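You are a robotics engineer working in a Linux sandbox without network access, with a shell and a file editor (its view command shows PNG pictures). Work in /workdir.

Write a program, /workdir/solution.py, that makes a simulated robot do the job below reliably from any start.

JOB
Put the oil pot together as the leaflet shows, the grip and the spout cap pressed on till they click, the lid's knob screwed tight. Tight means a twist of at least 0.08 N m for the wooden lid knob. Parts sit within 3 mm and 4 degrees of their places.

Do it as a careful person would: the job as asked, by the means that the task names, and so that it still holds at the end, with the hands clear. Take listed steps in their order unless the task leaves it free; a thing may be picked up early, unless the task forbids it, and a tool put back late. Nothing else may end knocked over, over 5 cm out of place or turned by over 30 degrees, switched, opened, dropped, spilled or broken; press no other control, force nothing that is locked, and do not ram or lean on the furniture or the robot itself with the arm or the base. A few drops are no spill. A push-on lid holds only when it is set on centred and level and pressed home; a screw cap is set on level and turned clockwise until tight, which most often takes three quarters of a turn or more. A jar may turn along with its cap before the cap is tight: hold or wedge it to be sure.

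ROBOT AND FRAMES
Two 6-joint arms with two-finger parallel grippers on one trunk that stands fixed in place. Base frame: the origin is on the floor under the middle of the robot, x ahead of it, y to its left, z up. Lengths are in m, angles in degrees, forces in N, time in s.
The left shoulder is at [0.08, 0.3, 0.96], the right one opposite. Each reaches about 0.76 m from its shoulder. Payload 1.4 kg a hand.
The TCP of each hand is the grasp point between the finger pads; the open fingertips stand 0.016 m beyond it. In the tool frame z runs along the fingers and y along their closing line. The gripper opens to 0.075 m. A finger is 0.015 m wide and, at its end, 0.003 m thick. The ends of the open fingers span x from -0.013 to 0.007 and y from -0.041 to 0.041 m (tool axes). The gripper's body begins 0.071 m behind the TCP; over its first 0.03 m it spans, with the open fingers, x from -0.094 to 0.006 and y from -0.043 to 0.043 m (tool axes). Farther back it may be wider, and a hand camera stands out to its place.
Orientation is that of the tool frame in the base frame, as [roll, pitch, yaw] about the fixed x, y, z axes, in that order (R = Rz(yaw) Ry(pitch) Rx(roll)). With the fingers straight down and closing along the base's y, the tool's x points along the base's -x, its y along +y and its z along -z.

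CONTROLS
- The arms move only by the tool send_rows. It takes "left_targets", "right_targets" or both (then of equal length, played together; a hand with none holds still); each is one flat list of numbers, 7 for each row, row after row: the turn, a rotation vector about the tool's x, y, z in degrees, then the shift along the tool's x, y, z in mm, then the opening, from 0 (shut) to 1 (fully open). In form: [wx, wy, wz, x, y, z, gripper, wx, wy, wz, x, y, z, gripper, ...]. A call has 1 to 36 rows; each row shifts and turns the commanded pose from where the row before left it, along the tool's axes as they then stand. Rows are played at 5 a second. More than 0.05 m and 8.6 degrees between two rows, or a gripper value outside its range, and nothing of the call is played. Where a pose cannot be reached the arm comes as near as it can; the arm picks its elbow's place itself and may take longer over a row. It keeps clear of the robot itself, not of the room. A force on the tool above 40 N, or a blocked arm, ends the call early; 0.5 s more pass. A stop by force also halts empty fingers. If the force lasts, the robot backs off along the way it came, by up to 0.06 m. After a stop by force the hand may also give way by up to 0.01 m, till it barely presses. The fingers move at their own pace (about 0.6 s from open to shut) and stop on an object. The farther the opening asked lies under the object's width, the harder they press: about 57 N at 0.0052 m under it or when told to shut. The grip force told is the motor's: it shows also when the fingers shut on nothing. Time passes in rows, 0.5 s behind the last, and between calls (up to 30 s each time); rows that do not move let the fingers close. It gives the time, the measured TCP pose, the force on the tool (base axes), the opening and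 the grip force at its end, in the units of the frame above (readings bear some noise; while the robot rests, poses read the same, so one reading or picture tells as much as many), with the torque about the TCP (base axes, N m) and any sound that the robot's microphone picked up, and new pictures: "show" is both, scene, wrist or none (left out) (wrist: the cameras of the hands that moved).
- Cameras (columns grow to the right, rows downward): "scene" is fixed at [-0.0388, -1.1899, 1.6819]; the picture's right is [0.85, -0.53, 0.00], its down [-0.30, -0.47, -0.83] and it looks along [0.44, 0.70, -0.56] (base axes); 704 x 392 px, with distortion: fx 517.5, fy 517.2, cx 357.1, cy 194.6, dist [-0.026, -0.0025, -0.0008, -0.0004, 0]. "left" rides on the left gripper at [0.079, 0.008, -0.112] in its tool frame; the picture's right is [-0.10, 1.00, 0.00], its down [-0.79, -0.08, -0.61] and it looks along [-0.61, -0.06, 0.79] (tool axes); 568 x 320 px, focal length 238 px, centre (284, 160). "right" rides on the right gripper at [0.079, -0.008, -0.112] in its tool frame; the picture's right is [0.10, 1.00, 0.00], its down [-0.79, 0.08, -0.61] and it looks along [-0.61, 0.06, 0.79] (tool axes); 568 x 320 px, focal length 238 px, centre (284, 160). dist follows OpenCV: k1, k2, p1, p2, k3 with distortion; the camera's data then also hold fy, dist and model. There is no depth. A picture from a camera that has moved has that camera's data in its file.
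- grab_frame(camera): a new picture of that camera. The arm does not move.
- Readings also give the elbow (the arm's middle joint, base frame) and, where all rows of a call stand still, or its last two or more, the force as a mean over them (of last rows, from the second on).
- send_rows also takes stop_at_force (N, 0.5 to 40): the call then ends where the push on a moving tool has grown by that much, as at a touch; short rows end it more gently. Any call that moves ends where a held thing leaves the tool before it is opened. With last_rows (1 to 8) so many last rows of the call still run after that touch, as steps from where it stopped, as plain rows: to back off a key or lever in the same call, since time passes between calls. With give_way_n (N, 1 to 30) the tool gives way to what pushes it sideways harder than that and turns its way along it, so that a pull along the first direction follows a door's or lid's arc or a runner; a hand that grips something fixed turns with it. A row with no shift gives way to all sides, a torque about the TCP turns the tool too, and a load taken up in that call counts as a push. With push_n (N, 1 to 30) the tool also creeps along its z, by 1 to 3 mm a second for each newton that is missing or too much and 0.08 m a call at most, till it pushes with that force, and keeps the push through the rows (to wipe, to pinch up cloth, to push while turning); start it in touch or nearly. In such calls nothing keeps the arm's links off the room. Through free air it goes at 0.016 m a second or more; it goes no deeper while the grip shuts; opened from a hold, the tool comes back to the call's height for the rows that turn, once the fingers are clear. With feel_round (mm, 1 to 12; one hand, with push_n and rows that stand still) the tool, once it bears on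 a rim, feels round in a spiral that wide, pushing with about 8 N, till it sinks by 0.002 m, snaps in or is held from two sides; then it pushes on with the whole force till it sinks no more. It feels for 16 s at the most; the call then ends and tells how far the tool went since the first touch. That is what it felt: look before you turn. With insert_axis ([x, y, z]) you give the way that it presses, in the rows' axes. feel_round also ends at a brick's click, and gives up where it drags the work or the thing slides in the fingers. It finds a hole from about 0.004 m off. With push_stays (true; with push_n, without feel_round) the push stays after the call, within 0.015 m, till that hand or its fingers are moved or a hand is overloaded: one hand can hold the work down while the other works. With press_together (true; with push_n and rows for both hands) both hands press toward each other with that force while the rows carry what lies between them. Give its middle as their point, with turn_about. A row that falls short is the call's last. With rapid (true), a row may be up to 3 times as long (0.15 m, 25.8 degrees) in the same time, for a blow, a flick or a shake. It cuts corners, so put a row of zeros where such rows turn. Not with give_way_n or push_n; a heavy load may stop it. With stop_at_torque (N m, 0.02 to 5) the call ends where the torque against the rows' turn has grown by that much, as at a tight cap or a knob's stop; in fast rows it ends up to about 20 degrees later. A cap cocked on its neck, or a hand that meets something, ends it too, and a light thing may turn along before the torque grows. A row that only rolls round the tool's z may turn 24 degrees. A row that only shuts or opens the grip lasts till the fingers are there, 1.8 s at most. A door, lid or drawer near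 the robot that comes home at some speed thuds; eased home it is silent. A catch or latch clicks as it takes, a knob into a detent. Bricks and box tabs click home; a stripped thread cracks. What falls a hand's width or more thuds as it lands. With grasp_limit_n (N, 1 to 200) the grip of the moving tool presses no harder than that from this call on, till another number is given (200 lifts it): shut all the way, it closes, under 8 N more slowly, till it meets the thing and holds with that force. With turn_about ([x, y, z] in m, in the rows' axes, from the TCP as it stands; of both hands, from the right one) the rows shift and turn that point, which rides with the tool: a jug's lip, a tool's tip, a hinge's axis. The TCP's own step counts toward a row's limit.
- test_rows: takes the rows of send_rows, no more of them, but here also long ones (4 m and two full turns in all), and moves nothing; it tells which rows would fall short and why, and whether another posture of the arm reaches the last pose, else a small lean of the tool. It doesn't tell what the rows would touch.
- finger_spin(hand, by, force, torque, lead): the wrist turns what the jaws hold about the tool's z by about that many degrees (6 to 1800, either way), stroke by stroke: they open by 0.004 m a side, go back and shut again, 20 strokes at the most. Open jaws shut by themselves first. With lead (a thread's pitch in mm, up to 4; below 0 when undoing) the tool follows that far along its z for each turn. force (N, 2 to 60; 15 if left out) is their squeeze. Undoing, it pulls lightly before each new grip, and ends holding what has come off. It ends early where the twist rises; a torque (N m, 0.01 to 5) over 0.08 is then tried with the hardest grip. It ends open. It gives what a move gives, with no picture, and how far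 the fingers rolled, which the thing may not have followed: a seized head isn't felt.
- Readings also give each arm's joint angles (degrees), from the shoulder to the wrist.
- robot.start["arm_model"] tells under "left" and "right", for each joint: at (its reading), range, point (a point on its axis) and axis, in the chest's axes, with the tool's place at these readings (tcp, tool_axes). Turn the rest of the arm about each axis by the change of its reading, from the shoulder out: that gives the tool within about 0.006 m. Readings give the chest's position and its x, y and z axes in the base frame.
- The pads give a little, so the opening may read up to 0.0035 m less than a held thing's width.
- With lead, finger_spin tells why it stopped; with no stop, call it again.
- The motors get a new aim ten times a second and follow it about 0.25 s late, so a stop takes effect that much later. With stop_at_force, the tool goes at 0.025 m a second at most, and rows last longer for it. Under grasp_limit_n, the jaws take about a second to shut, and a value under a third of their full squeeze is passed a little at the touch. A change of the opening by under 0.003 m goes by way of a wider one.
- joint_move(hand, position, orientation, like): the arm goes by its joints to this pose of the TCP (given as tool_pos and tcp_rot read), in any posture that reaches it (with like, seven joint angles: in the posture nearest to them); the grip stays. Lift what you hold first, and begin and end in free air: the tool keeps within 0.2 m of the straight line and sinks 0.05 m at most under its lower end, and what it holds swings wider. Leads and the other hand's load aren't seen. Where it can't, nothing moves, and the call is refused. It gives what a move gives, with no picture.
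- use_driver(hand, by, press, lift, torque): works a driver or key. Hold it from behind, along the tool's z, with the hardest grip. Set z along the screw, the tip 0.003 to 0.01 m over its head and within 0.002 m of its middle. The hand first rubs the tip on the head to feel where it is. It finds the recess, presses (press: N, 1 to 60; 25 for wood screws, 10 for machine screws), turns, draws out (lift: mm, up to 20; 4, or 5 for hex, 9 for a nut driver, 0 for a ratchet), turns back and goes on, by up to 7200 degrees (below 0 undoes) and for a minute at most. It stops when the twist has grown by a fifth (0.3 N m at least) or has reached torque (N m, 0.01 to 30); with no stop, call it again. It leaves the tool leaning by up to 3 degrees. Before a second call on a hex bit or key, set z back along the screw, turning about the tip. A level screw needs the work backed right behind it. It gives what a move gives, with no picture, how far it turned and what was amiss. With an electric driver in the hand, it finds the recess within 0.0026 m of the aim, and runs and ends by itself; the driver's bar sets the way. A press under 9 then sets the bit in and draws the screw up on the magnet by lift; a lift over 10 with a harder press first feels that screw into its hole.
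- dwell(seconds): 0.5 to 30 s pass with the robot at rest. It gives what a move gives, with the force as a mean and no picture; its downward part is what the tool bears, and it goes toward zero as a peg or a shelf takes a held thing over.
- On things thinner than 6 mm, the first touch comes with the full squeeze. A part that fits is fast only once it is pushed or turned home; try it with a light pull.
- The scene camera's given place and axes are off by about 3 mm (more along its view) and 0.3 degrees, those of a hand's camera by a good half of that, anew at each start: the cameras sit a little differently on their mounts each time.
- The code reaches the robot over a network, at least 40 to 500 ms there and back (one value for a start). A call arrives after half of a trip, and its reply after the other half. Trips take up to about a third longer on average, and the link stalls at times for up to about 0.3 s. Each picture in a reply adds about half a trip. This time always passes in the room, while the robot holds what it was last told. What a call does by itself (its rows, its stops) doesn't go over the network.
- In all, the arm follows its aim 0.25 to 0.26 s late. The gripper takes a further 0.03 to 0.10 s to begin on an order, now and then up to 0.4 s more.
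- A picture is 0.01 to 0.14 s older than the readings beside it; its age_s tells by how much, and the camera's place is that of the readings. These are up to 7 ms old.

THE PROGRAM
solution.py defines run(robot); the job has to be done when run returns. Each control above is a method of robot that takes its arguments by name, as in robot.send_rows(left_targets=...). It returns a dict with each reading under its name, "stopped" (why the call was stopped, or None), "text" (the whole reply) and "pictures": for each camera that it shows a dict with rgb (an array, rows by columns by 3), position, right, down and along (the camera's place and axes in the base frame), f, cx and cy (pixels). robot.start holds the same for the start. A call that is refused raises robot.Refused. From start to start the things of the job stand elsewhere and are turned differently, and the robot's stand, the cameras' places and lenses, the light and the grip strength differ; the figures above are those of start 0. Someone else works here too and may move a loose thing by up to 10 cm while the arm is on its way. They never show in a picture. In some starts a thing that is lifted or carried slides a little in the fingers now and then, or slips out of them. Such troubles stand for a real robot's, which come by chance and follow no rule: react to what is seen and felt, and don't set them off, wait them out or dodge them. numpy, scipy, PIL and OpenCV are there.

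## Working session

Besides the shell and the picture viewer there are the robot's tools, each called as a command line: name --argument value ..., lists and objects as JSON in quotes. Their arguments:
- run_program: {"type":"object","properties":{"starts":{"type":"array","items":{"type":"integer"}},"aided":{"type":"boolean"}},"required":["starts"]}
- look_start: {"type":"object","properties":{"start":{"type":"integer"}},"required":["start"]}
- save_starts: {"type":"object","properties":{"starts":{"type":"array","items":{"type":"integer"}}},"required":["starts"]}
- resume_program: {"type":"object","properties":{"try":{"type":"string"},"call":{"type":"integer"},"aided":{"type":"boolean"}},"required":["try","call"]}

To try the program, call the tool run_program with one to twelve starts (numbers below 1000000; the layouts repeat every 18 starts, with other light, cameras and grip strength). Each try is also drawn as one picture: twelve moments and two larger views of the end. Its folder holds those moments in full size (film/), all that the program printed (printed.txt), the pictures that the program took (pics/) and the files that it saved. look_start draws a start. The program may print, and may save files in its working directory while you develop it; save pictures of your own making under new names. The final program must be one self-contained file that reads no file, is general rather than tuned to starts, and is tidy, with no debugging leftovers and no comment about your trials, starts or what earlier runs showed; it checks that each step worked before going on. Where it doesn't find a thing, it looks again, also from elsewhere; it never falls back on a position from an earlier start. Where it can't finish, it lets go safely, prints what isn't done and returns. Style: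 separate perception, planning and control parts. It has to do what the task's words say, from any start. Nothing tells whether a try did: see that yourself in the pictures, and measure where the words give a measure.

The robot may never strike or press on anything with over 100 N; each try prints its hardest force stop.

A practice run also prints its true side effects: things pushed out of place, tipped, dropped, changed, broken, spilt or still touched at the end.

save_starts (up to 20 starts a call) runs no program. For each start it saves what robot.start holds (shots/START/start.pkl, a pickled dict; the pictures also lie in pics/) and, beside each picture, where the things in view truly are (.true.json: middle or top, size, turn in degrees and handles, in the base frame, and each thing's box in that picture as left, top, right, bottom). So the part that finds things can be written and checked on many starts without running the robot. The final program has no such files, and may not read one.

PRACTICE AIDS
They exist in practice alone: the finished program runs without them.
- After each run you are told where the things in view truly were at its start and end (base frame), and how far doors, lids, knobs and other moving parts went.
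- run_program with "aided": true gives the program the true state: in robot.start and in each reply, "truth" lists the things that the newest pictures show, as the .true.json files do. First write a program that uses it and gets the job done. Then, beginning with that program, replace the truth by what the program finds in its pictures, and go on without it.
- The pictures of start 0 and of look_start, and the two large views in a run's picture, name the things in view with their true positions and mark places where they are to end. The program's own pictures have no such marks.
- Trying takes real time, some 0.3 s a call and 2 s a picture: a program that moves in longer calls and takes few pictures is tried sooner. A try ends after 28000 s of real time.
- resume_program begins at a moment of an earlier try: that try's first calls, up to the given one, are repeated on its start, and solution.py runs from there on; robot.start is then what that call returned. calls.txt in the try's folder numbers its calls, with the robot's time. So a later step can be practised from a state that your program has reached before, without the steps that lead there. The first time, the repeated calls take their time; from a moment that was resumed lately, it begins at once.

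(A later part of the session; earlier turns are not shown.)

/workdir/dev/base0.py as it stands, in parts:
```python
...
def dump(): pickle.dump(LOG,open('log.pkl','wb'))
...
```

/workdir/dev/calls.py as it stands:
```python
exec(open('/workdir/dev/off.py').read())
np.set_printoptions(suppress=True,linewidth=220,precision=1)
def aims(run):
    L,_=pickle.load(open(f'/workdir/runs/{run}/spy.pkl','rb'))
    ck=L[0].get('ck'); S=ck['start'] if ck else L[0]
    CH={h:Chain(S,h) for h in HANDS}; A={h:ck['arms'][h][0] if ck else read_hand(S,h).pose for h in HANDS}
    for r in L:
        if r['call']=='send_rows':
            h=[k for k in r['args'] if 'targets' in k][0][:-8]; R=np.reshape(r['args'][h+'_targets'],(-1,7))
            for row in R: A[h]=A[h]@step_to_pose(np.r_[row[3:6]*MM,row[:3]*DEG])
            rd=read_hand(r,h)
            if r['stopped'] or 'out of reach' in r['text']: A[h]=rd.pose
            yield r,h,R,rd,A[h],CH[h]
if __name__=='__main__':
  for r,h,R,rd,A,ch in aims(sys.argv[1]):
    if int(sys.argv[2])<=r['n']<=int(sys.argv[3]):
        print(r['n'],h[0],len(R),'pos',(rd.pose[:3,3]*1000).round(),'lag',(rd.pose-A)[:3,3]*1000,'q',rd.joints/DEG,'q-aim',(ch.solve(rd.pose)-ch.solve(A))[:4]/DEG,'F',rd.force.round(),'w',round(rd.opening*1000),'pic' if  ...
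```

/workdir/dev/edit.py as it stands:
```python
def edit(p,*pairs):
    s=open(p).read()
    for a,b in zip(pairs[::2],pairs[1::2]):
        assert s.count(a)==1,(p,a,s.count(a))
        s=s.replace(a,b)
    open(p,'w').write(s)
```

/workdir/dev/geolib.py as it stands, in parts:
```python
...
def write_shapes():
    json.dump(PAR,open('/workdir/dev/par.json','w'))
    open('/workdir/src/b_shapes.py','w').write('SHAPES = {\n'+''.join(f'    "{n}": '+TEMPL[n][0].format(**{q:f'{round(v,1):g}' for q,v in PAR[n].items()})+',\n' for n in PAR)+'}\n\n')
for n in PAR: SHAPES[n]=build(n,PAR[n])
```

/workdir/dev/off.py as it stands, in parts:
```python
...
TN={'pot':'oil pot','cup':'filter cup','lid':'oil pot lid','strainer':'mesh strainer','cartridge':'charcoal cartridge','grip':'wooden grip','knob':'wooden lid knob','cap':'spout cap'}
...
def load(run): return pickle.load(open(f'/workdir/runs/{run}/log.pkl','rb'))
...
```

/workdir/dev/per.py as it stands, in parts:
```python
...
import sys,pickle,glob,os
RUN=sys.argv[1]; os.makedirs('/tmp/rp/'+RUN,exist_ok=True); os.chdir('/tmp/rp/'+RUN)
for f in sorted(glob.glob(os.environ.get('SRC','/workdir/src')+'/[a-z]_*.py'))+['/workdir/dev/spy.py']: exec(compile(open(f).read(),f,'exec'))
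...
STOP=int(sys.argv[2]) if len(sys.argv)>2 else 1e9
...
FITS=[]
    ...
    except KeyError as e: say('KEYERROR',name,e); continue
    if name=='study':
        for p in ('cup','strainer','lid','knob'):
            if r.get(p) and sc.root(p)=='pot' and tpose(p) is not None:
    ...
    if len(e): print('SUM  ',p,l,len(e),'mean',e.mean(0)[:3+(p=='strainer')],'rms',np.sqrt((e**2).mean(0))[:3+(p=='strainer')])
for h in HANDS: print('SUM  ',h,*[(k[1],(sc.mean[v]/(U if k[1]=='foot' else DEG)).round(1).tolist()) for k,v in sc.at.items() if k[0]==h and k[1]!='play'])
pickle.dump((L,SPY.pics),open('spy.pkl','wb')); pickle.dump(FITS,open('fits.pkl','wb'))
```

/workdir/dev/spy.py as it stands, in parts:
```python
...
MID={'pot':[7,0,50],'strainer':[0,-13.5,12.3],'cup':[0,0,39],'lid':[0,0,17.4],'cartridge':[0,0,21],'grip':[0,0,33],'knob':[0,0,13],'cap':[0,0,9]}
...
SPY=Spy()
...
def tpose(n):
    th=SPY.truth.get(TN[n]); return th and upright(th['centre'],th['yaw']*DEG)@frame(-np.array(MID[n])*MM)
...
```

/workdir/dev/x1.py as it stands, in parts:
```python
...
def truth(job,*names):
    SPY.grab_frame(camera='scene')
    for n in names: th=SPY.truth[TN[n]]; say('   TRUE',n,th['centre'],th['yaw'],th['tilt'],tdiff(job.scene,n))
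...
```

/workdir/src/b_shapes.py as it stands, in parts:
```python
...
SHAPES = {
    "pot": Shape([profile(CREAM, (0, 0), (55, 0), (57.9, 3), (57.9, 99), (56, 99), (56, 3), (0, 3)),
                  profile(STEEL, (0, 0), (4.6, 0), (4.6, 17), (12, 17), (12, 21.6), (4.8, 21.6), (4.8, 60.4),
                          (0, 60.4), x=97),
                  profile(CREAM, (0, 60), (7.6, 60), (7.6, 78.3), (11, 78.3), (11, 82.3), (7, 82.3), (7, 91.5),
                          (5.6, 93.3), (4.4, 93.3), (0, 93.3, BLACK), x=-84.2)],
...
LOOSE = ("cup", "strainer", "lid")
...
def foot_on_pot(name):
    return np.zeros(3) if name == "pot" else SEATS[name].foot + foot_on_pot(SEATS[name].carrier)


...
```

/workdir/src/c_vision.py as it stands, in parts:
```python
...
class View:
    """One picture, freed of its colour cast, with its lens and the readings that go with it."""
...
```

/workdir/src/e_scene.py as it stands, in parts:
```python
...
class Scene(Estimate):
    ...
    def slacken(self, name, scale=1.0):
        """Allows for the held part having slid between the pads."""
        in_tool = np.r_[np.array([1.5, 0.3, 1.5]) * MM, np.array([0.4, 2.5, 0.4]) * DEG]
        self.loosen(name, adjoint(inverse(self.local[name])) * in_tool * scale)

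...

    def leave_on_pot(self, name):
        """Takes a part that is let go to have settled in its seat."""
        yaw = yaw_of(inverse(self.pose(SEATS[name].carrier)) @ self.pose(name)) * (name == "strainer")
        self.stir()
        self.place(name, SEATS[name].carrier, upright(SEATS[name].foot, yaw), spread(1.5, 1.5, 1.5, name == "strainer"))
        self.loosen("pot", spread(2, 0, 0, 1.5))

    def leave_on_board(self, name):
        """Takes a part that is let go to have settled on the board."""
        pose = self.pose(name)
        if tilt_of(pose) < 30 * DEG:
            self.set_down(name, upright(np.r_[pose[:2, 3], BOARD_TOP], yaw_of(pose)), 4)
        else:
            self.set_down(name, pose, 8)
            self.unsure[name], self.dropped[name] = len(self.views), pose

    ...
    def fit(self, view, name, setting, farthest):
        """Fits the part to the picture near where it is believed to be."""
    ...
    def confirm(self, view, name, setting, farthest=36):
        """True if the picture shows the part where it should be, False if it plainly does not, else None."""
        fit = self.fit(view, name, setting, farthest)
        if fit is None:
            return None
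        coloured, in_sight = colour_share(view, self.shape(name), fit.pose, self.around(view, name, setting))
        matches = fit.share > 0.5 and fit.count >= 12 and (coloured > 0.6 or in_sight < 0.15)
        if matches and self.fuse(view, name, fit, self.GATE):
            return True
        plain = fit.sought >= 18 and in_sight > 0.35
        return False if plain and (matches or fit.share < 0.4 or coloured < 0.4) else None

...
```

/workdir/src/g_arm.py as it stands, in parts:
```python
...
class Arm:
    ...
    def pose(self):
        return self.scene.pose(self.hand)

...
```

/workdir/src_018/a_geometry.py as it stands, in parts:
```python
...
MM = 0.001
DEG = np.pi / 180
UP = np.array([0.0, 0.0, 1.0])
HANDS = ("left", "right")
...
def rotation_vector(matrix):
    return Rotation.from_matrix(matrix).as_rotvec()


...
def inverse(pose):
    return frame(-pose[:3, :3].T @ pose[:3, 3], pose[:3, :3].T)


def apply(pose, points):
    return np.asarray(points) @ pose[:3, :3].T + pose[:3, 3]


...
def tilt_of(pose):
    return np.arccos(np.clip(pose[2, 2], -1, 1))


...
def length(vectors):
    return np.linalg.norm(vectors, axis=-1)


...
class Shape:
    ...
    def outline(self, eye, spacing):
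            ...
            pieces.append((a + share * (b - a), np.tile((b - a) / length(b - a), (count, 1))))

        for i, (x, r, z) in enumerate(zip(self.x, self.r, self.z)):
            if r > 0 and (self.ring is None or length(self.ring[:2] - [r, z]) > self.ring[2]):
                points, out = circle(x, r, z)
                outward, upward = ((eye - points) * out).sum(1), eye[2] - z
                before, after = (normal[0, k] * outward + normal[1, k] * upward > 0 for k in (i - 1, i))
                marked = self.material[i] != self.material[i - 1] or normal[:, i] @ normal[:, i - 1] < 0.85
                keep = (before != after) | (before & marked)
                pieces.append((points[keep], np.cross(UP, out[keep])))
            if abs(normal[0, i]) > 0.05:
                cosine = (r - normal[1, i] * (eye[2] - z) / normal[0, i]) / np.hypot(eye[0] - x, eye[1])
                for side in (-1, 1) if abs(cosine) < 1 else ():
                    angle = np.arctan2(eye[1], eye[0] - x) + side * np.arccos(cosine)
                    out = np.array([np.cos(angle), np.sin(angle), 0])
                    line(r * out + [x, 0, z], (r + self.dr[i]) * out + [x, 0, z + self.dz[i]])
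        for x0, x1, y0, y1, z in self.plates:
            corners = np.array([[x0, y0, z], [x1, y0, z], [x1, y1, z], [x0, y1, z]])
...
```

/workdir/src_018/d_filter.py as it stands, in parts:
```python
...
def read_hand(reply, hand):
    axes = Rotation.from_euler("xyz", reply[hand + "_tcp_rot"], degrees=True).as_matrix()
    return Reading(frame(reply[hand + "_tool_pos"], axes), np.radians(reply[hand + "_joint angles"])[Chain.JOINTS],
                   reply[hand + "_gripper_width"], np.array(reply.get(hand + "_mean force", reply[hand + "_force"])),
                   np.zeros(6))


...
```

```bash
cd /workdir && awk '/step 2/{f=1} f' runs/022_start132/trace.txt | grep "look\|lined\|took\|SETB" | sed -E 's/ (cup|cart|stra|knob|lid|grip)[-+?][^ ]*//g' | cut -c1-200 | head -40; cat dev/ov.py; python dev/calls.py 022_start132 72 101 | cut -c1-200
```

```text
[61 124s 183r] look 16 right pot+.69/78/.9/.4/4 cap+1.00/57/1.0/1.0/0
[63 129s 189r] look 17 right pot+.78/167/1.0/.9/2
[65 133s 193r] look 18 right pot+.76/93/1.0/.9/1 cap+1.00/66/1.0/1.0/0
[73 144s 208r] look 19 right pot+.82/172/1.0/1.0/0 cap+1.00/39/1.0/1.0/1
[73 144s 208r] took cap right lean 45 err[ 3.2  0.3 -1.1] tilt 0.8/1
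[75 151s 217r] look 20 right pot+.79/159/.0/.0/1 cap+.88/38/1.0/1.0/13
[77 158s 229r] look 21 left pot+.97/153/.8/.4/1 cap?.79/11/1.0/.3/-1
[82 163s 238r] look 22 right pot+.87/225/.0/.0/4 cap+.93/41/1.0/1.0/1
[83 164s 240r] look 23 left pot+.98/152/.8/.4/1 cap?.91/10/1.0/.1/-1
[85 166s 242r] lined cap err[ 4.6  1.9 -2. ] tilt 0.2/10 pot err[ 0.1  0.4 -0. ] tilt 0.1/0 yaw 0.4 ['right', 'left']
[102 184s 271r] SETBACK <run_path>.Setback: stopped in row 3 (right hand): the arm was blocked; the commanded pose is now the measured one
[106 194s 287r] look 24 right pot+.67/184/.3/.1/15 cap+.91/41/1.0/1.0/1
[108 200s 297r] look 25 left pot+.97/172/1.0/.7/22 cap+.86/18/1.0/.3/10
[109 201s 299r] SETBACK <run_path>.Setback: the right hand is at the end of its reach
[113 211s 315r] look 26 right pot+.73/181/.0/.0/5 cap+1.00/44/1.0/1.0/1
[115 218s 325r] look 27 left pot+.91/176/1.0/.3/1 cap+1.00/19/1.0/.3/2
[121 223s 333r] look 28 right pot+.72/195/.0/.0/2 cap+1.00/51/1.0/1.0/3
[122 224s 335r] look 29 left pot+.92/178/1.0/.3/1 cap+1.00/17/1.0/.2/4
[125 227s 339r] lined cap err[ 0.8 -0.6 -1. ] tilt 0.3/4 pot err[ 0.4 -0.3 -0.1] tilt 0.1/0 yaw -0.5 ['right', 'left']
[143 245s 374r] SETBACK <run_path>.Setback: stopped in row 2 (right hand): the arm was blocked (hand on something outside); the commanded pose is now the measured one
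[146 254s 387r] look 30 right pot+.71/192/1.0/.1/17 cap+.98/41/1.0/1.0/2
[146 254s 387r] SETBACK <run_path>.Setback: the pot is not where it was
[150 262s 403r] look 31 left pot+.95/152/1.0/.7/4 cap+1.00/21/1.0/.2/4
[154 272s 420r] look 32 right pot+.73/172/.0/.0/2 cap+1.00/40/1.0/1.0/1
[156 280s 432r] look 33 left pot+.95/142/1.0/.3/4 cap+.92/12/1.0/.3/2
[161 284s 442r] look 34 right pot+.79/199/.0/.0/2 cap+1.00/51/1.0/1.0/16
[162 285s 444r] look 35 left pot+.94/141/1.0/.3/1 cap+1.00/13/1.0/.3/1
[165 288s 448r] lined cap err[ 2.  -0.3  0.1] tilt 0.3/6 pot err[ 0.9  0.7 -0.1] tilt 0.2/0 yaw 0.0 ['right', 'left']
[172 295s 460r] SETBACK <run_path>.Setback: the cap does not go on
[177 306s 479r] look 36 right pot+.75/189/.0/.0/1 cap+.97/39/1.0/1.0/2
[179 312s 488r] look 37 left pot+.87/157/.9/.7/1 cap+.95/21/1.0/.4/10
[186 318s 499r] look 38 right pot+.92/260/.0/.0/6 cap+.95/40/1.0/1.0/1
[187 319s 501r] look 39 left pot+.87/157/.9/.7/1 cap+.87/20/1.0/.5/5
[189 321s 505r] lined cap err[-0.1  2.  -0. ] tilt 0.1/6 pot err[-0.2 -0.1 -0.1] tilt 0.2/0 yaw -0.1 ['right', 'left']
[199 333s 527r] SETBACK <run_path>.Setback: stopped in row 3 (right hand): the arm was blocked (hand on something outside); the commanded pose is now the measured one
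[205 344s 545r] look 40 right pot+.67/171/.0/.0/11 cap+.82/33/1.0/1.0/3
[207 351s 556r] look 41 left pot+.96/136/1.0/.5/3 cap+1.00/14/1.0/.1/3
[208 352s 558r] SETBACK <run_path>.Setback: the right hand is at the end of its reach
[212 362s 575r] look 42 right pot+.69/169/.0/.0/10 cap+.92/36/1.0/1.0/6
[214 368s 586r] look 43 left pot+.99/141/.9/.7/7 cap?1.00/9/1.0/.1/-1
exec(open('/workdir/dev/off.py').read())
def views(run):
    L,P=pickle.load(open(f'/workdir/runs/{run}/spy.pkl' if '/' not in run else run+'/spy.pkl','rb'))
    N={r['n']:r for r in L}; out={}
    for p in P:
        v=View(p['cam'],N[p['n']]['pictures'][p['cam']],None); h=Hull.__new__(Hull); h.planes,h.first=p['arms'][:2]
        out[p['i']]=(v,p['P'],(h,p['arms'][2]))
    return out
if __name__=='__main__':
    V=views(sys.argv[1]); ims=[]
    for a in sys.argv[2:]:
        i,*n=a.split(':'); v,P,arms=V[int(i)]; raw='raw' in n; n=[k for k in n if k!='raw']
        S=3 if n else 1.4
        im=overlay(v,[(SHAPES[k],T) for k,T in P.items()],S,[arms]) if not raw else cv2.resize(v.rgb.astype(np.uint8),None,fx=S,fy=S,interpolation=cv2.INTER_CUBIC)
        if n:
            c=v.project(apply(P[n[0]],UP*SHAPES[n[0]].height/2))*S; x=int(np.clip(c[0]-320,0,im.shape[1]-640)); y=int(np.clip(c[1]-260,0,im.shape[0]-520)); im=im[y:y+520,x:x+640]
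        im=np.ascontiguousarray(im[::-1,::-1] if v.camera!='scene' else im); cv2.putText(im,a,(5,20),0,0.7,(255,0,255),2); ims.append(im)
    save(ims,'ov.png',3 if ims[0].shape[1]<700 and len(ims)>4 else 2)
72 r 15 pos [ 421. -223.  915.] lag [-3.5 -0.7 -4.6] q [ 13.1  -3.8 132.6   6.5  92.7   1.3] q-aim [-0.2  0.   0.8 -0.1] F [ 0. -0. -1.] w 21  
73 r 1 pos [ 421. -223.  915.] lag [-3.4 -0.7 -4.7] q [ 13.1  -3.8 132.6   6.5  92.7   1.3] q-aim [-0.2  0.   0.8 -0.2] F [ 0. -0. -2.] w 21 pic 
74 r 25 pos [616. -40. 929.] lag [ 0.  -2.5  2.2] q [25.1 48.9 56.4 28.6 89.6 -1.3] q-aim [-0.2 -0.5  0.6 -0.2] F [-3. -2. -1.] w 21  
75 r 1 pos [616. -40. 929.] lag [ 0.  -2.5  2.2] q [25.1 48.9 56.4 28.6 89.6 -1.3] q-aim [-0.2 -0.5  0.6 -0.2] F [-2. -1. -0.] w 21 pic 
76 l 24 pos [ 472.   53. 1012.] lag [-2.1  0.2 -0.2] q [30.7 15.4 88.6 31.3 89.1 -0.4] q-aim [ 0.2 -0.1  0.   0.5] F [-3.  3. -1.] w 75  
77 l 1 pos [ 472.   53. 1012.] lag [-2.   0.1 -0.2] q [30.7 15.4 88.6 31.3 89.1 -0.4] q-aim [ 0.2 -0.1  0.   0.5] F [-2.  2. -1.] w 75 pic 
78 r 4 pos [612. -39. 908.] lag [ 0.1 -1.5 -6.9] q [25.  43.  76.   7.4 88.9 -0.9] q-aim [-0.1  0.8 -0.5  0.6] F [ 8.  4. -0.] w 21  
79 r 1 pos [612. -38. 911.] lag [-0.8 -1.5 -6.3] q [25.1 42.4 77.   6.2 88.9 -0.8] q-aim [ 0.   0.6 -0.2  0.6] F [ 3.  2. -1.] w 21  
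80 r 1 pos [611. -38. 911.] lag [-1.5 -1.7 -6.7] q [25.  42.3 77.3  5.9 88.2 -0.8] q-aim [-0.2  0.4  0.2  0.3] F [ 3.  1. -1.] w 21  
81 r 1 pos [613. -38. 912.] lag [-1.2 -1.2 -5.9] q [25.1 42.4 77.2  5.5 88.8 -0.8] q-aim [-0.1  0.3  0.4 -0.1] F [ 3.  1. -0.] w 21  
82 r 1 pos [612. -37. 912.] lag [-1.3 -1.1 -5.8] q [25.1 42.3 77.3  5.5 88.7 -0.8] q-aim [-0.1  0.3  0.4 -0.1] F [2. 1. 0.] w 21 pic 
83 l 1 pos [ 472.   53. 1012.] lag [-2.  -0.1 -0. ] q [30.7 15.4 88.6 31.2 89.1 -0.4] q-aim [ 0.2 -0.2  0.1  0.3] F [-2.  1. -0.] w 75 pic 
84 r 1 pos [612. -38. 912.] lag [-0.5 -1.  -5.7] q [25.1 42.3 77.4  5.5 88.7 -0.3] q-aim [-0.1  0.6 -0.4  0.7] F [ 0.  0. -1.] w 21  
85 r 1 pos [611. -38. 912.] lag [-0.5 -0.9 -5.9] q [25.1 41.9 78.3  4.6 88.7 -0.3] q-aim [-0.1  0.6 -0.2  0.3] F [ 3.  1. -1.] w 21  
86 r 1 pos [610. -38. 907.] lag [-1.6 -0.5 -4.5] q [25.2 42.  79.2  3.6 88.7 -0.3] q-aim [0.  0.3 0.1 0.4] F [-4. -1.  1.] w 21  
87 r 1 pos [612. -38. 908.] lag [ 0.1 -1.2  2.4] q [24.9 42.  79.6  2.5 88.3 -0.6] q-aim [-0.2 -0.3 -0.1  0.4] F [3. 3. 3.] w 21  
88 r 1 pos [611. -38. 902.] lag [-1.3 -0.3  2.5] q [25.1 42.3 80.2  1.9 88.5 -0.5] q-aim [-0.  -0.5  0.4  0.1] F [-0.  0.  2.] w 21  
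89 r 1 pos [612. -37. 900.] lag [-0.2  0.4  6.5] q [25.1 42.6 80.4  1.  88.6 -0.5] q-aim [-0.  -0.8  0.4 -0.3] F [-7. -3. -0.] w 21  
90 r 1 pos [613. -37. 899.] lag [ 1.1  0.9 10.1] q [25.1 42.7 80.8  0.  88.5 -0.5] q-aim [-0.  -1.1  0.5 -0.8] F [ 0. -0.  2.] w 21  
91 r 1 pos [613. -36. 894.] lag [2.1 1.6 9.5] q [25.1 43.2 81.1 -0.8 88.6 -0.6] q-aim [ 0.  -0.9  0.5 -1.3] F [1. 0. 1.] w 21  
92 r 1 pos [614. -37. 894.] lag [ 3.2  1.4 12.2] q [25.  43.3 81.1 -0.8 88.5 -0.6] q-aim [-0.1 -1.   0.2 -1. ] F [-2. -1.  1.] w 21  
93 r 2 pos [613. -36. 893.] lag [ 9.6  2.4 23.2] q [25.1 43.2 81.7 -1.7 88.3 -0.6] q-aim [-0.1 -1.4 -0.4 -1.9] F [-1. -1.  3.] w 21  
94 r 2 pos [613. -35. 892.] lag [15.   3.9 34.7] q [25.1 43.2 82.  -2.2 88.3 -0.6] q-aim [-0.1 -2.2 -0.5 -3.1] F [ 1. -0.  4.] w 21  
95 r 2 pos [613. -35. 891.] lag [20.9  5.4 45.5] q [25.2 43.3 82.3 -2.7 88.1 -0.5] q-aim [-0.2 -2.7 -0.9 -4. ] F [-1. -2.  7.] w 21  
96 r 2 pos [612. -34. 891.] lag [26.8  7.  56.7] q [25.2 43.2 82.5 -3.  88.1 -0.3] q-aim [-0.3 -3.4 -1.2 -4.9] F [ 1. -1.  8.] w 21  
97 r 2 pos [613. -34. 890.] lag [33.3  9.  67.2] q [25.2 43.4 82.7 -3.6 87.9 -0.3] q-aim [-0.4 -4.  -1.5 -5.9] F [-4. -4.  9.] w 21  
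98 r 2 pos [613. -32. 890.] lag [42.7 11.8 81.5] q [25.2 43.5 82.8 -4.1 87.8 -0.3] q-aim [-0.5 -4.7 -2.1 -7.1] F [4. 1. 9.] w 21  
99 r 2 pos [615. -31. 887.] lag [53.7 15.  93.2] q [25.3 44.  83.1 -5.6 87.9 -0.2] q-aim [-0.5 -5.2 -2.5 -9.4] F [-7. -6. 12.] w 21  
100 r 3 pos [622. -30. 895.] lag [0. 0. 0.] q [25.  43.9 83.2 -8.1 87.6 -0.2] q-aim [0. 0. 0. 0.] F [ 2.  0. -1.] w 21  stopped in row 3 (right hand): the arm was blocked; the comm
101 r 5 pos [618. -33. 907.] lag [ -4.5  -2.  -17.4] q [24.9 42.7 80.6 -1.7 87.4 -0.2] q-aim [-0.1  1.2  0.2  1.1] F [ 0.  0. -2.] w 21  
```

```bash
cd /workdir && sed -i "s/\['pictures'\]\[p\['cam'\]\],None)/['pictures'][p['cam']],None,0)/" dev/ov.py && python dev/ov.py 022_start132 19:cap 20:cap 22:cap 21:cap 23:cap 22:cap:raw; python - <<'E'
import pickle
L,_=pickle.load(open('/workdir/runs/022_start132/spy.pkl','rb'))
for r in L[64:130]:
    for t in r.get('truth') or []:
        if t['name']=='spout cap': print(r['n'],t['centre'],t['tilt'],t['yaw'],end=' | ')
E
```

```text
64 [0.428, -0.222, 0.797] 0 26.0 | 65 [0.428, -0.222, 0.797] 0 26.0 | 66 [0.428, -0.222, 0.797] 0 26.0 | 67 [0.428, -0.222, 0.797] 0 26.0 | 68 [0.428, -0.222, 0.797] 0 26.0 | 69 [0.428, -0.222, 0.797] 0 26.0 | 70 [0.428, -0.222, 0.797] 0 26.0 | 71 [0.428, -0.222, 0.797] 0 26.0 | 72 [0.425, -0.223, 0.902] 1 26.0 | 73 [0.425, -0.223, 0.903] 1 26.0 | 74 [0.622, -0.042, 0.915] 1 42.0 | 75 [0.622, -0.042, 0.915] 1 42.0 | 76 [0.622, -0.042, 0.915] 1 42.0 | 77 [0.622, -0.042, 0.915] 1 42.0 | 78 [0.619, -0.04, 0.895] 8 43.0 | 79 [0.619, -0.04, 0.897] 9 43.0 | 80 [0.618, -0.038, 0.897] 9 43.0 | 81 [0.62, -0.039, 0.899] 9 43.0 | 82 [0.62, -0.039, 0.899] 9 43.0 | 83 [0.62, -0.039, 0.899] 9 43.0 | 84 [0.619, -0.039, 0.898] 9 42.0 | 85 [0.618, -0.039, 0.898] 10 43.0 | 86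 [0.617, -0.04, 0.894] 10 43.0 | 87 [0.619, -0.038, 0.895] 10 43.0 | 88 [0.618, -0.039, 0.889] 10 43.0 | 89 [0.619, -0.038, 0.888] 10 43.0 | 90 [0.62, -0.038, 0.887] 11 43.0 | 91 [0.621, -0.038, 0.882] 11 43.0 | 92 [0.621, -0.038, 0.882] 11 43.0 | 93 [0.621, -0.038, 0.881] 11 43.0 | 94 [0.621, -0.038, 0.881] 12 43.0 | 95 [0.622, -0.038, 0.881] 12 43.0 | 96 [0.622, -0.037, 0.88] 12 43.0 | 97 [0.623, -0.037, 0.88] 12 43.0 | 98 [0.624, -0.036, 0.88] 12 43.0 | 99 [0.627, -0.035, 0.879] 11 43.0 | 100 [0.631, -0.032, 0.882] 13 43.0 | 101 [0.625, -0.035, 0.893] 10 43.0 | 102 [0.625, -0.034, 0.91] 10 43.0 | 103 [0.624, -0.034, 0.925] 10 43.0 | 104 [0.624, -0.033, 0.926] 10 43.0 | 105 [0.613, -0.039, 0.908] 6 79.0 | 106 [0.613, -0.04, 0.908] 6 79.0 | 107 [0.613, -0.04, 0.908] 6 79.0 | 108 [0.614, -0.04, 0.908] 6 79.0 | 109 [0.624, -0.036, 0.897] 3 83.0 | 110 [0.624, -0.036, 0.897] 3 83.0 | 111 [0.624, -0.036, 0.897] 3 83.0 | 112 [0.629, -0.035, 0.904] 2 55.0 | 113 [0.629, -0.035, 0.904] 2 55.0 | 114 [0.629, -0.035, 0.904] 2 55.0 | 115 [0.629, -0.035, 0.904] 2 55.0 | 116 [0.63, -0.034, 0.902] 3 55.0 | 117 [0.631, -0.033, 0.899] 3 55.0 | 118 [0.631, -0.033, 0.898] 3 55.0 | 119 [0.63, -0.033, 0.894] 3 55.0 | 120 [0.63, -0.033, 0.897] 3 55.0 | 121 [0.63, -0.033, 0.897] 3 55.0 | 122 [0.63, -0.033, 0.897] 3 55.0 | 123 [0.629, -0.031, 0.894] 4 56.0 | 124 [0.629, -0.031, 0.895] 4 56.0 | 125 [0.63, -0.032, 0.895] 4 56.0 | 126 [0.631, -0.031, 0.894] 5 56.0 | 127 [0.631, -0.032, 0.89] 5 55.0 | 128 [0.631, -0.032, 0.888] 5 55.0 | 129 [0.631, -0.032, 0.884] 5 56.0 | 
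```

View /workdir/pics/ov.png

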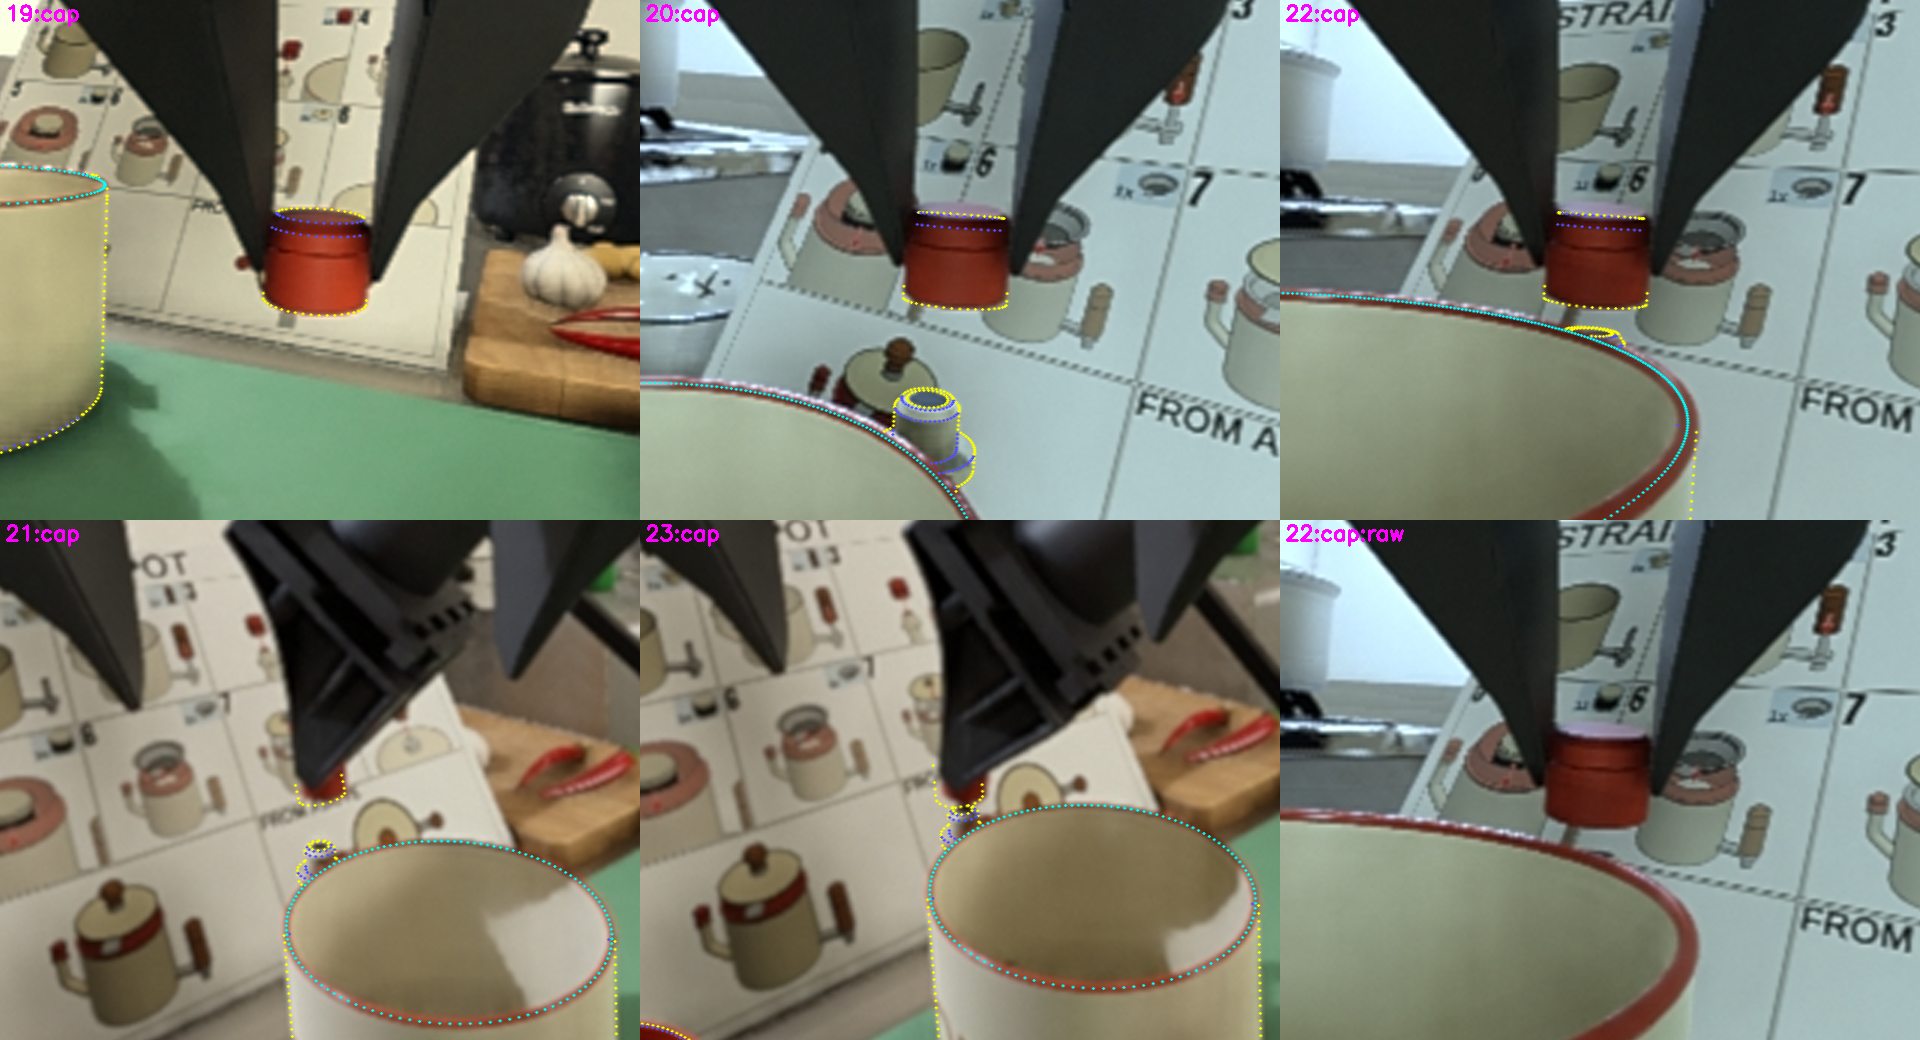

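```bash
cd /workdir && cat > dev/held.py <<'E'
# per held period: estimated in-hand rotation about tool y at each picture, and true tilt
exec(open('/workdir/dev/off.py').read())
for run in sys.argv[1:]:
    try: L,P=pickle.load(open(f'{run}/spy.pkl','rb')); ops=pickle.load(open(f'{run}/ops.pkl','rb'))
    except Exception: continue
    N={r['n']:r for r in L}; out=[]
    for k,(name,args,n,_) in enumerate(ops):
        if name!='pick_up': continue
        part,hand,hold=args; end=next((o[2] for o in ops[k:] if o[0] in('leave_on_pot','leave_on_board','lose')),10**9)
        seq=[]; first=None
        for p in P:
            if n<p['n']<end and p['cam']==hand and part in p['P']:
                r=N[p['n']]; v=View(hand,dict(r['pictures'][hand],rgb=np.zeros((8,8,3))),None,0)
                T=inverse(read_hand(r,hand).pose)@v.told_pose@p['P'][part]
                rot=rotation_vector(T[:3,:3]@hold[:3,:3].T)[1]/DEG
                m=apply(T,UP*SHAPES[part].height/2); first=m if first is None else first
                t=[t['tilt'] for t in r['truth'] if t['name']==TN[part]]
                seq.append(f"{rot:.0f}/{t[0] if t else '?'}"+(f"s{length(m-first)*1000:.0f}" if length(m-first)>0.0025 else ''))
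        out.append(part[:3]+' '+','.join(seq[:4]))
    print(run[5:].replace('_start','/'),' | '.join(out).replace('-0/','0/'))
E
python dev/held.py runs/018* runs/022*
```

```text
018/10 gri 1/1,3/1,2/1 | cap 0/90,0/100 | cap 1/90,1/1,1/1 | cup -1/2 | cup 0/3,0/2s3,0/0s3 | car 0/14,0/1,0/1 | str 0/1,0/1,0/0 | lid 0/9,0/2,0/1 | kno 0/1,0/0,0/0
018/11 gri -1/1,0/1,-1/1 | cap 1/2,1/2s3,1/1 | cup -1/1,-1/1,-1/0 | car -1/1,-1/1,-1/1 | str 1/1,0/1,0/1s3 | lid -1/2,-1/2,-1/1 | kno 3/63,5/2,5/4
018/13 gri 0/0,0/1,0/0 | cap 1/1,1/1,1/1 | cup 0/2,0/1,0/0 | car -1/2,0/1,0/0 | str 0/2,0/1,0/0 | lid 0/2,0/2,0/1 | kno 0/1,0/1,-1/0
018/14 gri 4/2,6/3,4/3 | cap 1/0,14/1s4,11/14,1/9 | cup 0/2,0/1,0/1 | car 0/1,0/1,0/0 | str 0/1,0/1,1/0 | lid 0/2,0/1,0/1 | kno 0/0,-1/0,-1/1
018/16 gri 0/1,1/0,0/0 | cap 0/1,0/0,1/1 | cup 0/1,-1/1,0/0 | car -1/1,-1/1,-1/1 | str 0/1,0/0,0/1 | lid -1/2,-1/1,-1/1 | kno 0/0,0/1,-1/1
018/17 gri -1/1,0/0,0/1 | cap 0/1,0/0,0/0 | cup 0/2,1/1,1/1 | car 0/13,1/1,1/1 | str -1/0,-1/0,-1/0 | lid -1/2,0/2,-1/1 | kno 0/0,-1/0,-1/1
018/2 gri 0/1,0/1 | gri -6/1,-6/6s3,-1/3 | cap 0/1,1/0,0/0 | cup 0/1,0/1,1/0 | car 0/1,0/1,0/0 | str 0/1,0/0,0/0 | lid 0/10,0/1,0/1 | kno 0/1,0/1,-2/1
018/3 gri 0/1,0/0,0/0 | cap 0/1,0/0,0/0 | cup 0/2,0/1,0/1 | car 0/1,0/0,0/1 | str 0/1,0/0,0/1 | lid -1/2,0/1,0/1 | kno 0/1,0/0,0/0
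018/4 gri 0/1,0/1,-1/1 | cap 0/1,0/0s4,0/0 | cup 0/3,-2/1s3,-2/0s3 | car 0/1,0/1,0/0 | str 1/1,1/0 | str 1/1,1/1,1/0 | lid 0/10,0/2,0/1 | kno 0/1,-1/0,-1/1
018/6 gri -5/1,0/5s3,0/1s4 | cap 0/0,0/1,0/0,2/3
018/7 gri 0/1,1/1,0/0 | cap 1/2,2/0,2/1 | cup 0/3,0/1,0/0 | car -1/1,-1/2,-1/2 | str 0/2,2/0,2/1s3 | lid 0/11,0/1,0/1 | kno 0/0,-1/0,-2/2
022/100 gri 0/1,2/2,1/0 | cap 1/89,1/100 | cap 1/90,0/2,0/1 | cup -2/1,-2/2,-1/1s8 | car -1/13,0/2,0/1 | str 0/3,0/3,1/5s16 | lid  | lid -1/8,-1/3,0/1 | kno 0/0,0/0,-1/2
022/105 gri 2/1,2/2,1/0,4/2 | cap 0/1,1/0,1/1 | cup -1/1,0/1,0/0 | car 0/1,0/1,0/1 | str 0/1,0/1 | str 0/1,0/1,0/1 | lid -1/2,-1/1,-1/1 | kno 0/0,-1/0,-1/1
022/107 gri 0/1,1/0,1/0 | cap 0/1,1/1s3,0/1 | cup 0/2,0/1,0/0 | car 1/13,1/1,1/1 | str -1/1,-1/1,-1/0 | lid -1/2,-1/2,-1/1 | kno 0/1,-1/0,-1/1
022/108 gri 0/1,1/0,0/0 | cap 1/0,1/1,1/1 | cup 0/2,0/1,0/0 | car 0/1,0/1,0/1 | str 0/1,0/1 | str 0/1,-1/0,-1/1 | lid 0/2,0/2,0/1 | kno 0/0,0/0,0/0
022/109 gri 0/1,0/0,0/0 | cap 0/1,0/1,0/1 | cup 0/2,0/1,0/0 | car -1/1,-1/1,0/1 | str 0/1,0/0,0/0 | lid -1/2,0/1,0/1 | kno 0/0,-1/0,-2/1
022/120 gri -1/1,0/2,0/0 | cap 0/1,1/1s3,1/1 | cup 0/2,0/1,0/0 | car 0/1,0/1,0/1 | str -1/1,0/2 | str 0/0,-3/9s3,3/6s13 | str 0/5,0/2,0/0 | lid -1/2,-1/2,0/1 | kno 0/0,0/0,0/0
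022/132 gri -2/1,0/2,0/0 | cap 0/1,9/1,9/9s3,6/6s3
022/135 gri 0/1,0/0,0/0 | cap 0/0,1/0,1/1 | cup 0/2,0/0,0/0 | car 0/1,0/0,0/0 | str 0/1,-4/8s6,-5/10s8 | str 0/5,0/5,4/2s5 | lid 0/1,0/1,0/0 | kno 0/0,0/1,-1/0
022/147 gri 0/1,2/1,1/0 | cap 0/1,-1/1,-1/1 | cup 0/2,0/1,-1/0 | car 0/1,0/1,0/1 | str 0/2,0/1,0/0 | lid -1/2,-1/2,-1/1 | kno 0/1,1/1,1/0
022/152 gri 0/1,1/0,1/1 | cap 1/0,0/1,-1/0 | cup 0/2,0/1,0/0 | car 0/1,1/0,1/0 | str 0/1,0/1,0/0 | lid -1/3,-1/2,0/1 | kno 0/1,0/0,0/0
022/5 gri 0/1,0/0,0/0 | cap 0/1,1/0,1/0 | cup 0/2,0/1,0/0 | car 0/1,0/0,0/0 | str -1/1,-1/1 | str 0/1,0/1,0/1s3 | lid -1/1,-1/1,-1/1 | kno 0/1,-1/1,-1/1
022/6 gri 0/1,0/0,0/0 | cap 1/1,0/1,0/0 | cup 0/2,0/2,0/1 | car 0/1,0/1,1/1 | str 0/1,0/1 | str 1/2,1/4,4/1s6 | lid -1/2,-1/2,-1/1 | kno 0/1,0/0,-1/0
```

```bash
cd /workdir && rm -rf src_022; cp -r src src_022 && python - <<'E'
exec(open('dev/edit.py').read())
edit('dev/per.py',"""    if name=='study':
""","""    if name=='slacken' and a[1:]==[0.3] and tpose('pot') is not None:
        p=a[0]; e=(apply(sc.pose(p),np.array(MID[p])*MM)-SPY.truth[TN[p]]['centre'])-(apply(sc.pose('pot'),foot_on_pot(p))-apply(tpose('pot'),foot_on_pot(p)))
        HELD.setdefault(p,[]).append((length(e[:2])*1000,e[2]*1000,abs(tilt_of(sc.pose(p))/DEG-SPY.truth[TN[p]]['tilt'])))
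    if name=='study':
""","ERR=[]\n","ERR=[]; HELD={}\n","for h in HANDS: print('SUM  '","print('HELD',RUN,*[p[:3]+' %.1f,%.1f,t%.0f'%v[:2][-1] for p,v in HELD.items()])\nfor h in HANDS: print('SUM  '",
"'/tmp/rp/'+RUN,exist_ok=True); os.chdir('/tmp/rp/'+RUN)","'/tmp/rp/'+RUN,exist_ok=True); os.chdir('/tmp/rp/'+RUN); NOSAVE=os.environ.get('NOSAVE')",
"pickle.dump((L,SPY.pics),open('spy.pkl','wb')); pickle.dump(FITS,open('fits.pkl','wb'))","if not NOSAVE: pickle.dump((L,SPY.pics),open('spy.pkl','wb')); pickle.dump(FITS,open('fits.pkl','wb'))")
edit('src/e_scene.py','''        """Allows for the held part having slid between the pads."""
        in_tool = np.r_[np.array([1.5, 0.3, 1.5]) * MM, np.array([0.4, 2.5, 0.4]) * DEG]
''','''        """Allows for the held part having slid between the pads or, if it is held off its middle, swung there."""
        in_tool = np.r_[np.array([1.5, 0.3, 1.5]) * MM, np.array([0.4, 2.5 if name in LOOSE else 0.5, 0.4]) * DEG]
''','''        matches = fit.share > 0.5 and fit.count >= 12 and (coloured > 0.6 or in_sight < 0.15)
''','''        enough = fit.count >= (8 if self.carrier[name] in HANDS else 12)
        matches = fit.share > 0.5 and enough and (coloured > 0.6 or in_sight < 0.15)
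''')
E
rm -rf /tmp/srcB; cp -r src /tmp/srcB; python - <<'E'
exec(open('/workdir/dev/edit.py').read())
edit('/workdir/src/b_shapes.py','''                keep = (before != after) | (before & marked)
''','''                glancing = r + self.dr[i] == 0 and upward < 0.45 * length(eye[:2])  # such a top may mirror the light
                keep = (before != after) & ~(after & glancing) | (before & marked)
''')
E
cat > dev/all.sh <<'E'
#!/bin/bash
# all.sh SRC PATTERN STOP runs...
export OMP_NUM_THREADS=1 SRC=$1 NOSAVE=1; P=$2; S=$3; shift 3
printf '%s\n' "$@" | xargs -P2 -I{} sh -c "python /workdir/dev/per.py {} $S 2>&1 | grep '$P'" | sort
E
chmod +x dev/all.sh; R="018_start14 018_start2 018_start6 018_start4 018_start11 022_start132 022_start105 022_start107 022_start120 022_start6 022_start100 018_start7"; for s in /workdir/src_022 /tmp/srcB /workdir/src; do echo $s; dev/all.sh $s HELD 125 $R; done
```

```text
/workdir/src_022
HELD 018_start11 gri 1.7,0.3,t1 cap 0.5,0.1,t1
HELD 018_start14 gri 1.4,-0.7,t3 cap 1.7,-0.4,t9
HELD 018_start2 gri 1.4,-0.1,t2 cap 2.1,0.5,t0
HELD 018_start4 gri 1.0,-0.8,t0 cap 0.4,-0.4,t0
HELD 018_start6 gri 1.4,0.5,t0 cap 0.9,0.5,t0
HELD 018_start7 gri 0.8,0.1,t0 cap 4.1,-1.2,t0
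HELD 022_start100 gri 1.4,0.4,t0 cap 1.0,0.4,t1
HELD 022_start105 gri 1.2,0.1,t1 cap 0.9,-0.3,t1
HELD 022_start107 gri 1.1,-1.1,t1 cap 1.5,-0.7,t0 cup 0.8,-0.3,t0
HELD 022_start120 gri 0.1,0.0,t0 cap 0.5,-0.0,t1 cup 1.1,0.6,t0
HELD 022_start132 gri 0.5,-0.8,t0 cap 4.5,-1.8,t10
HELD 022_start6 gri 1.0,0.4,t0 cap 0.8,0.3,t0 cup 0.2,0.5,t0
/tmp/srcB
HELD 018_start11 gri 1.7,0.4,t1 cap 0.5,0.1,t1
HELD 018_start14 gri 0.8,-0.3,t1 cap 1.8,0.7,t1
HELD 018_start2 gri 1.5,-0.1,t1 cap 2.2,0.5,t0
HELD 018_start4 gri 0.9,-0.8,t0 cap 0.4,-0.3,t0
HELD 018_start6 gri 1.3,0.4,t0 cap 0.5,0.6,t0
HELD 018_start7 gri 0.7,0.1,t0 cap 4.1,-1.1,t1
HELD 022_start100 gri 1.3,0.4,t0 cap 1.0,0.4,t1
HELD 022_start105 gri 1.2,0.1,t1 cap 1.0,-0.2,t1
HELD 022_start107 gri 1.0,-1.0,t1 cap 1.5,-0.7,t0 cup 0.8,-0.3,t0
HELD 022_start120 gri 2.5,0.4,t3 cap 0.5,-0.0,t1 cup 1.1,0.6,t0
HELD 022_start132 gri 0.5,-0.9,t0 cap 2.2,-0.7,t3
HELD 022_start6 gri 1.0,0.4,t0 cap 0.8,0.3,t0 cup 0.2,0.5,t0
/workdir/src
HELD 018_start11 gri 1.7,0.4,t1 cap 0.5,0.1,t1
HELD 018_start14 gri 0.8,-0.3,t1 cap 1.8,0.7,t1
HELD 018_start2 gri 1.5,-0.1,t1 cap 2.2,0.5,t0
HELD 018_start4 gri 0.9,-0.8,t0 cap 0.4,-0.3,t0
HELD 018_start6 gri 1.3,0.4,t0 cap 0.5,0.6,t0
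HELD 018_start7 gri 0.7,0.1,t0 cap 4.1,-1.1,t1
HELD 022_start100 gri 1.3,0.4,t0 cap 1.0,0.4,t1
HELD 022_start105 gri 1.2,0.1,t1 cap 1.0,-0.2,t1
HELD 022_start107 gri 1.0,-1.0,t1 cap 1.5,-0.7,t0 cup 0.8,-0.3,t0
HELD 022_start120 gri 2.5,0.4,t3 cap 0.5,-0.0,t1 cup 1.1,0.6,t0
HELD 022_start132 gri 0.5,-0.9,t0 cap 2.2,-0.7,t3
HELD 022_start6 gri 1.0,0.4,t0 cap 0.8,0.3,t0 cup 0.2,0.5,t0Traceback (most recent call last):
  File "<stdin>", line 2, in <module>
  File "<string>", line 4, in edit
AssertionError: ('/workdir/src/b_shapes.py', '                keep = (before != after) | (before & marked)\n', 0)
```

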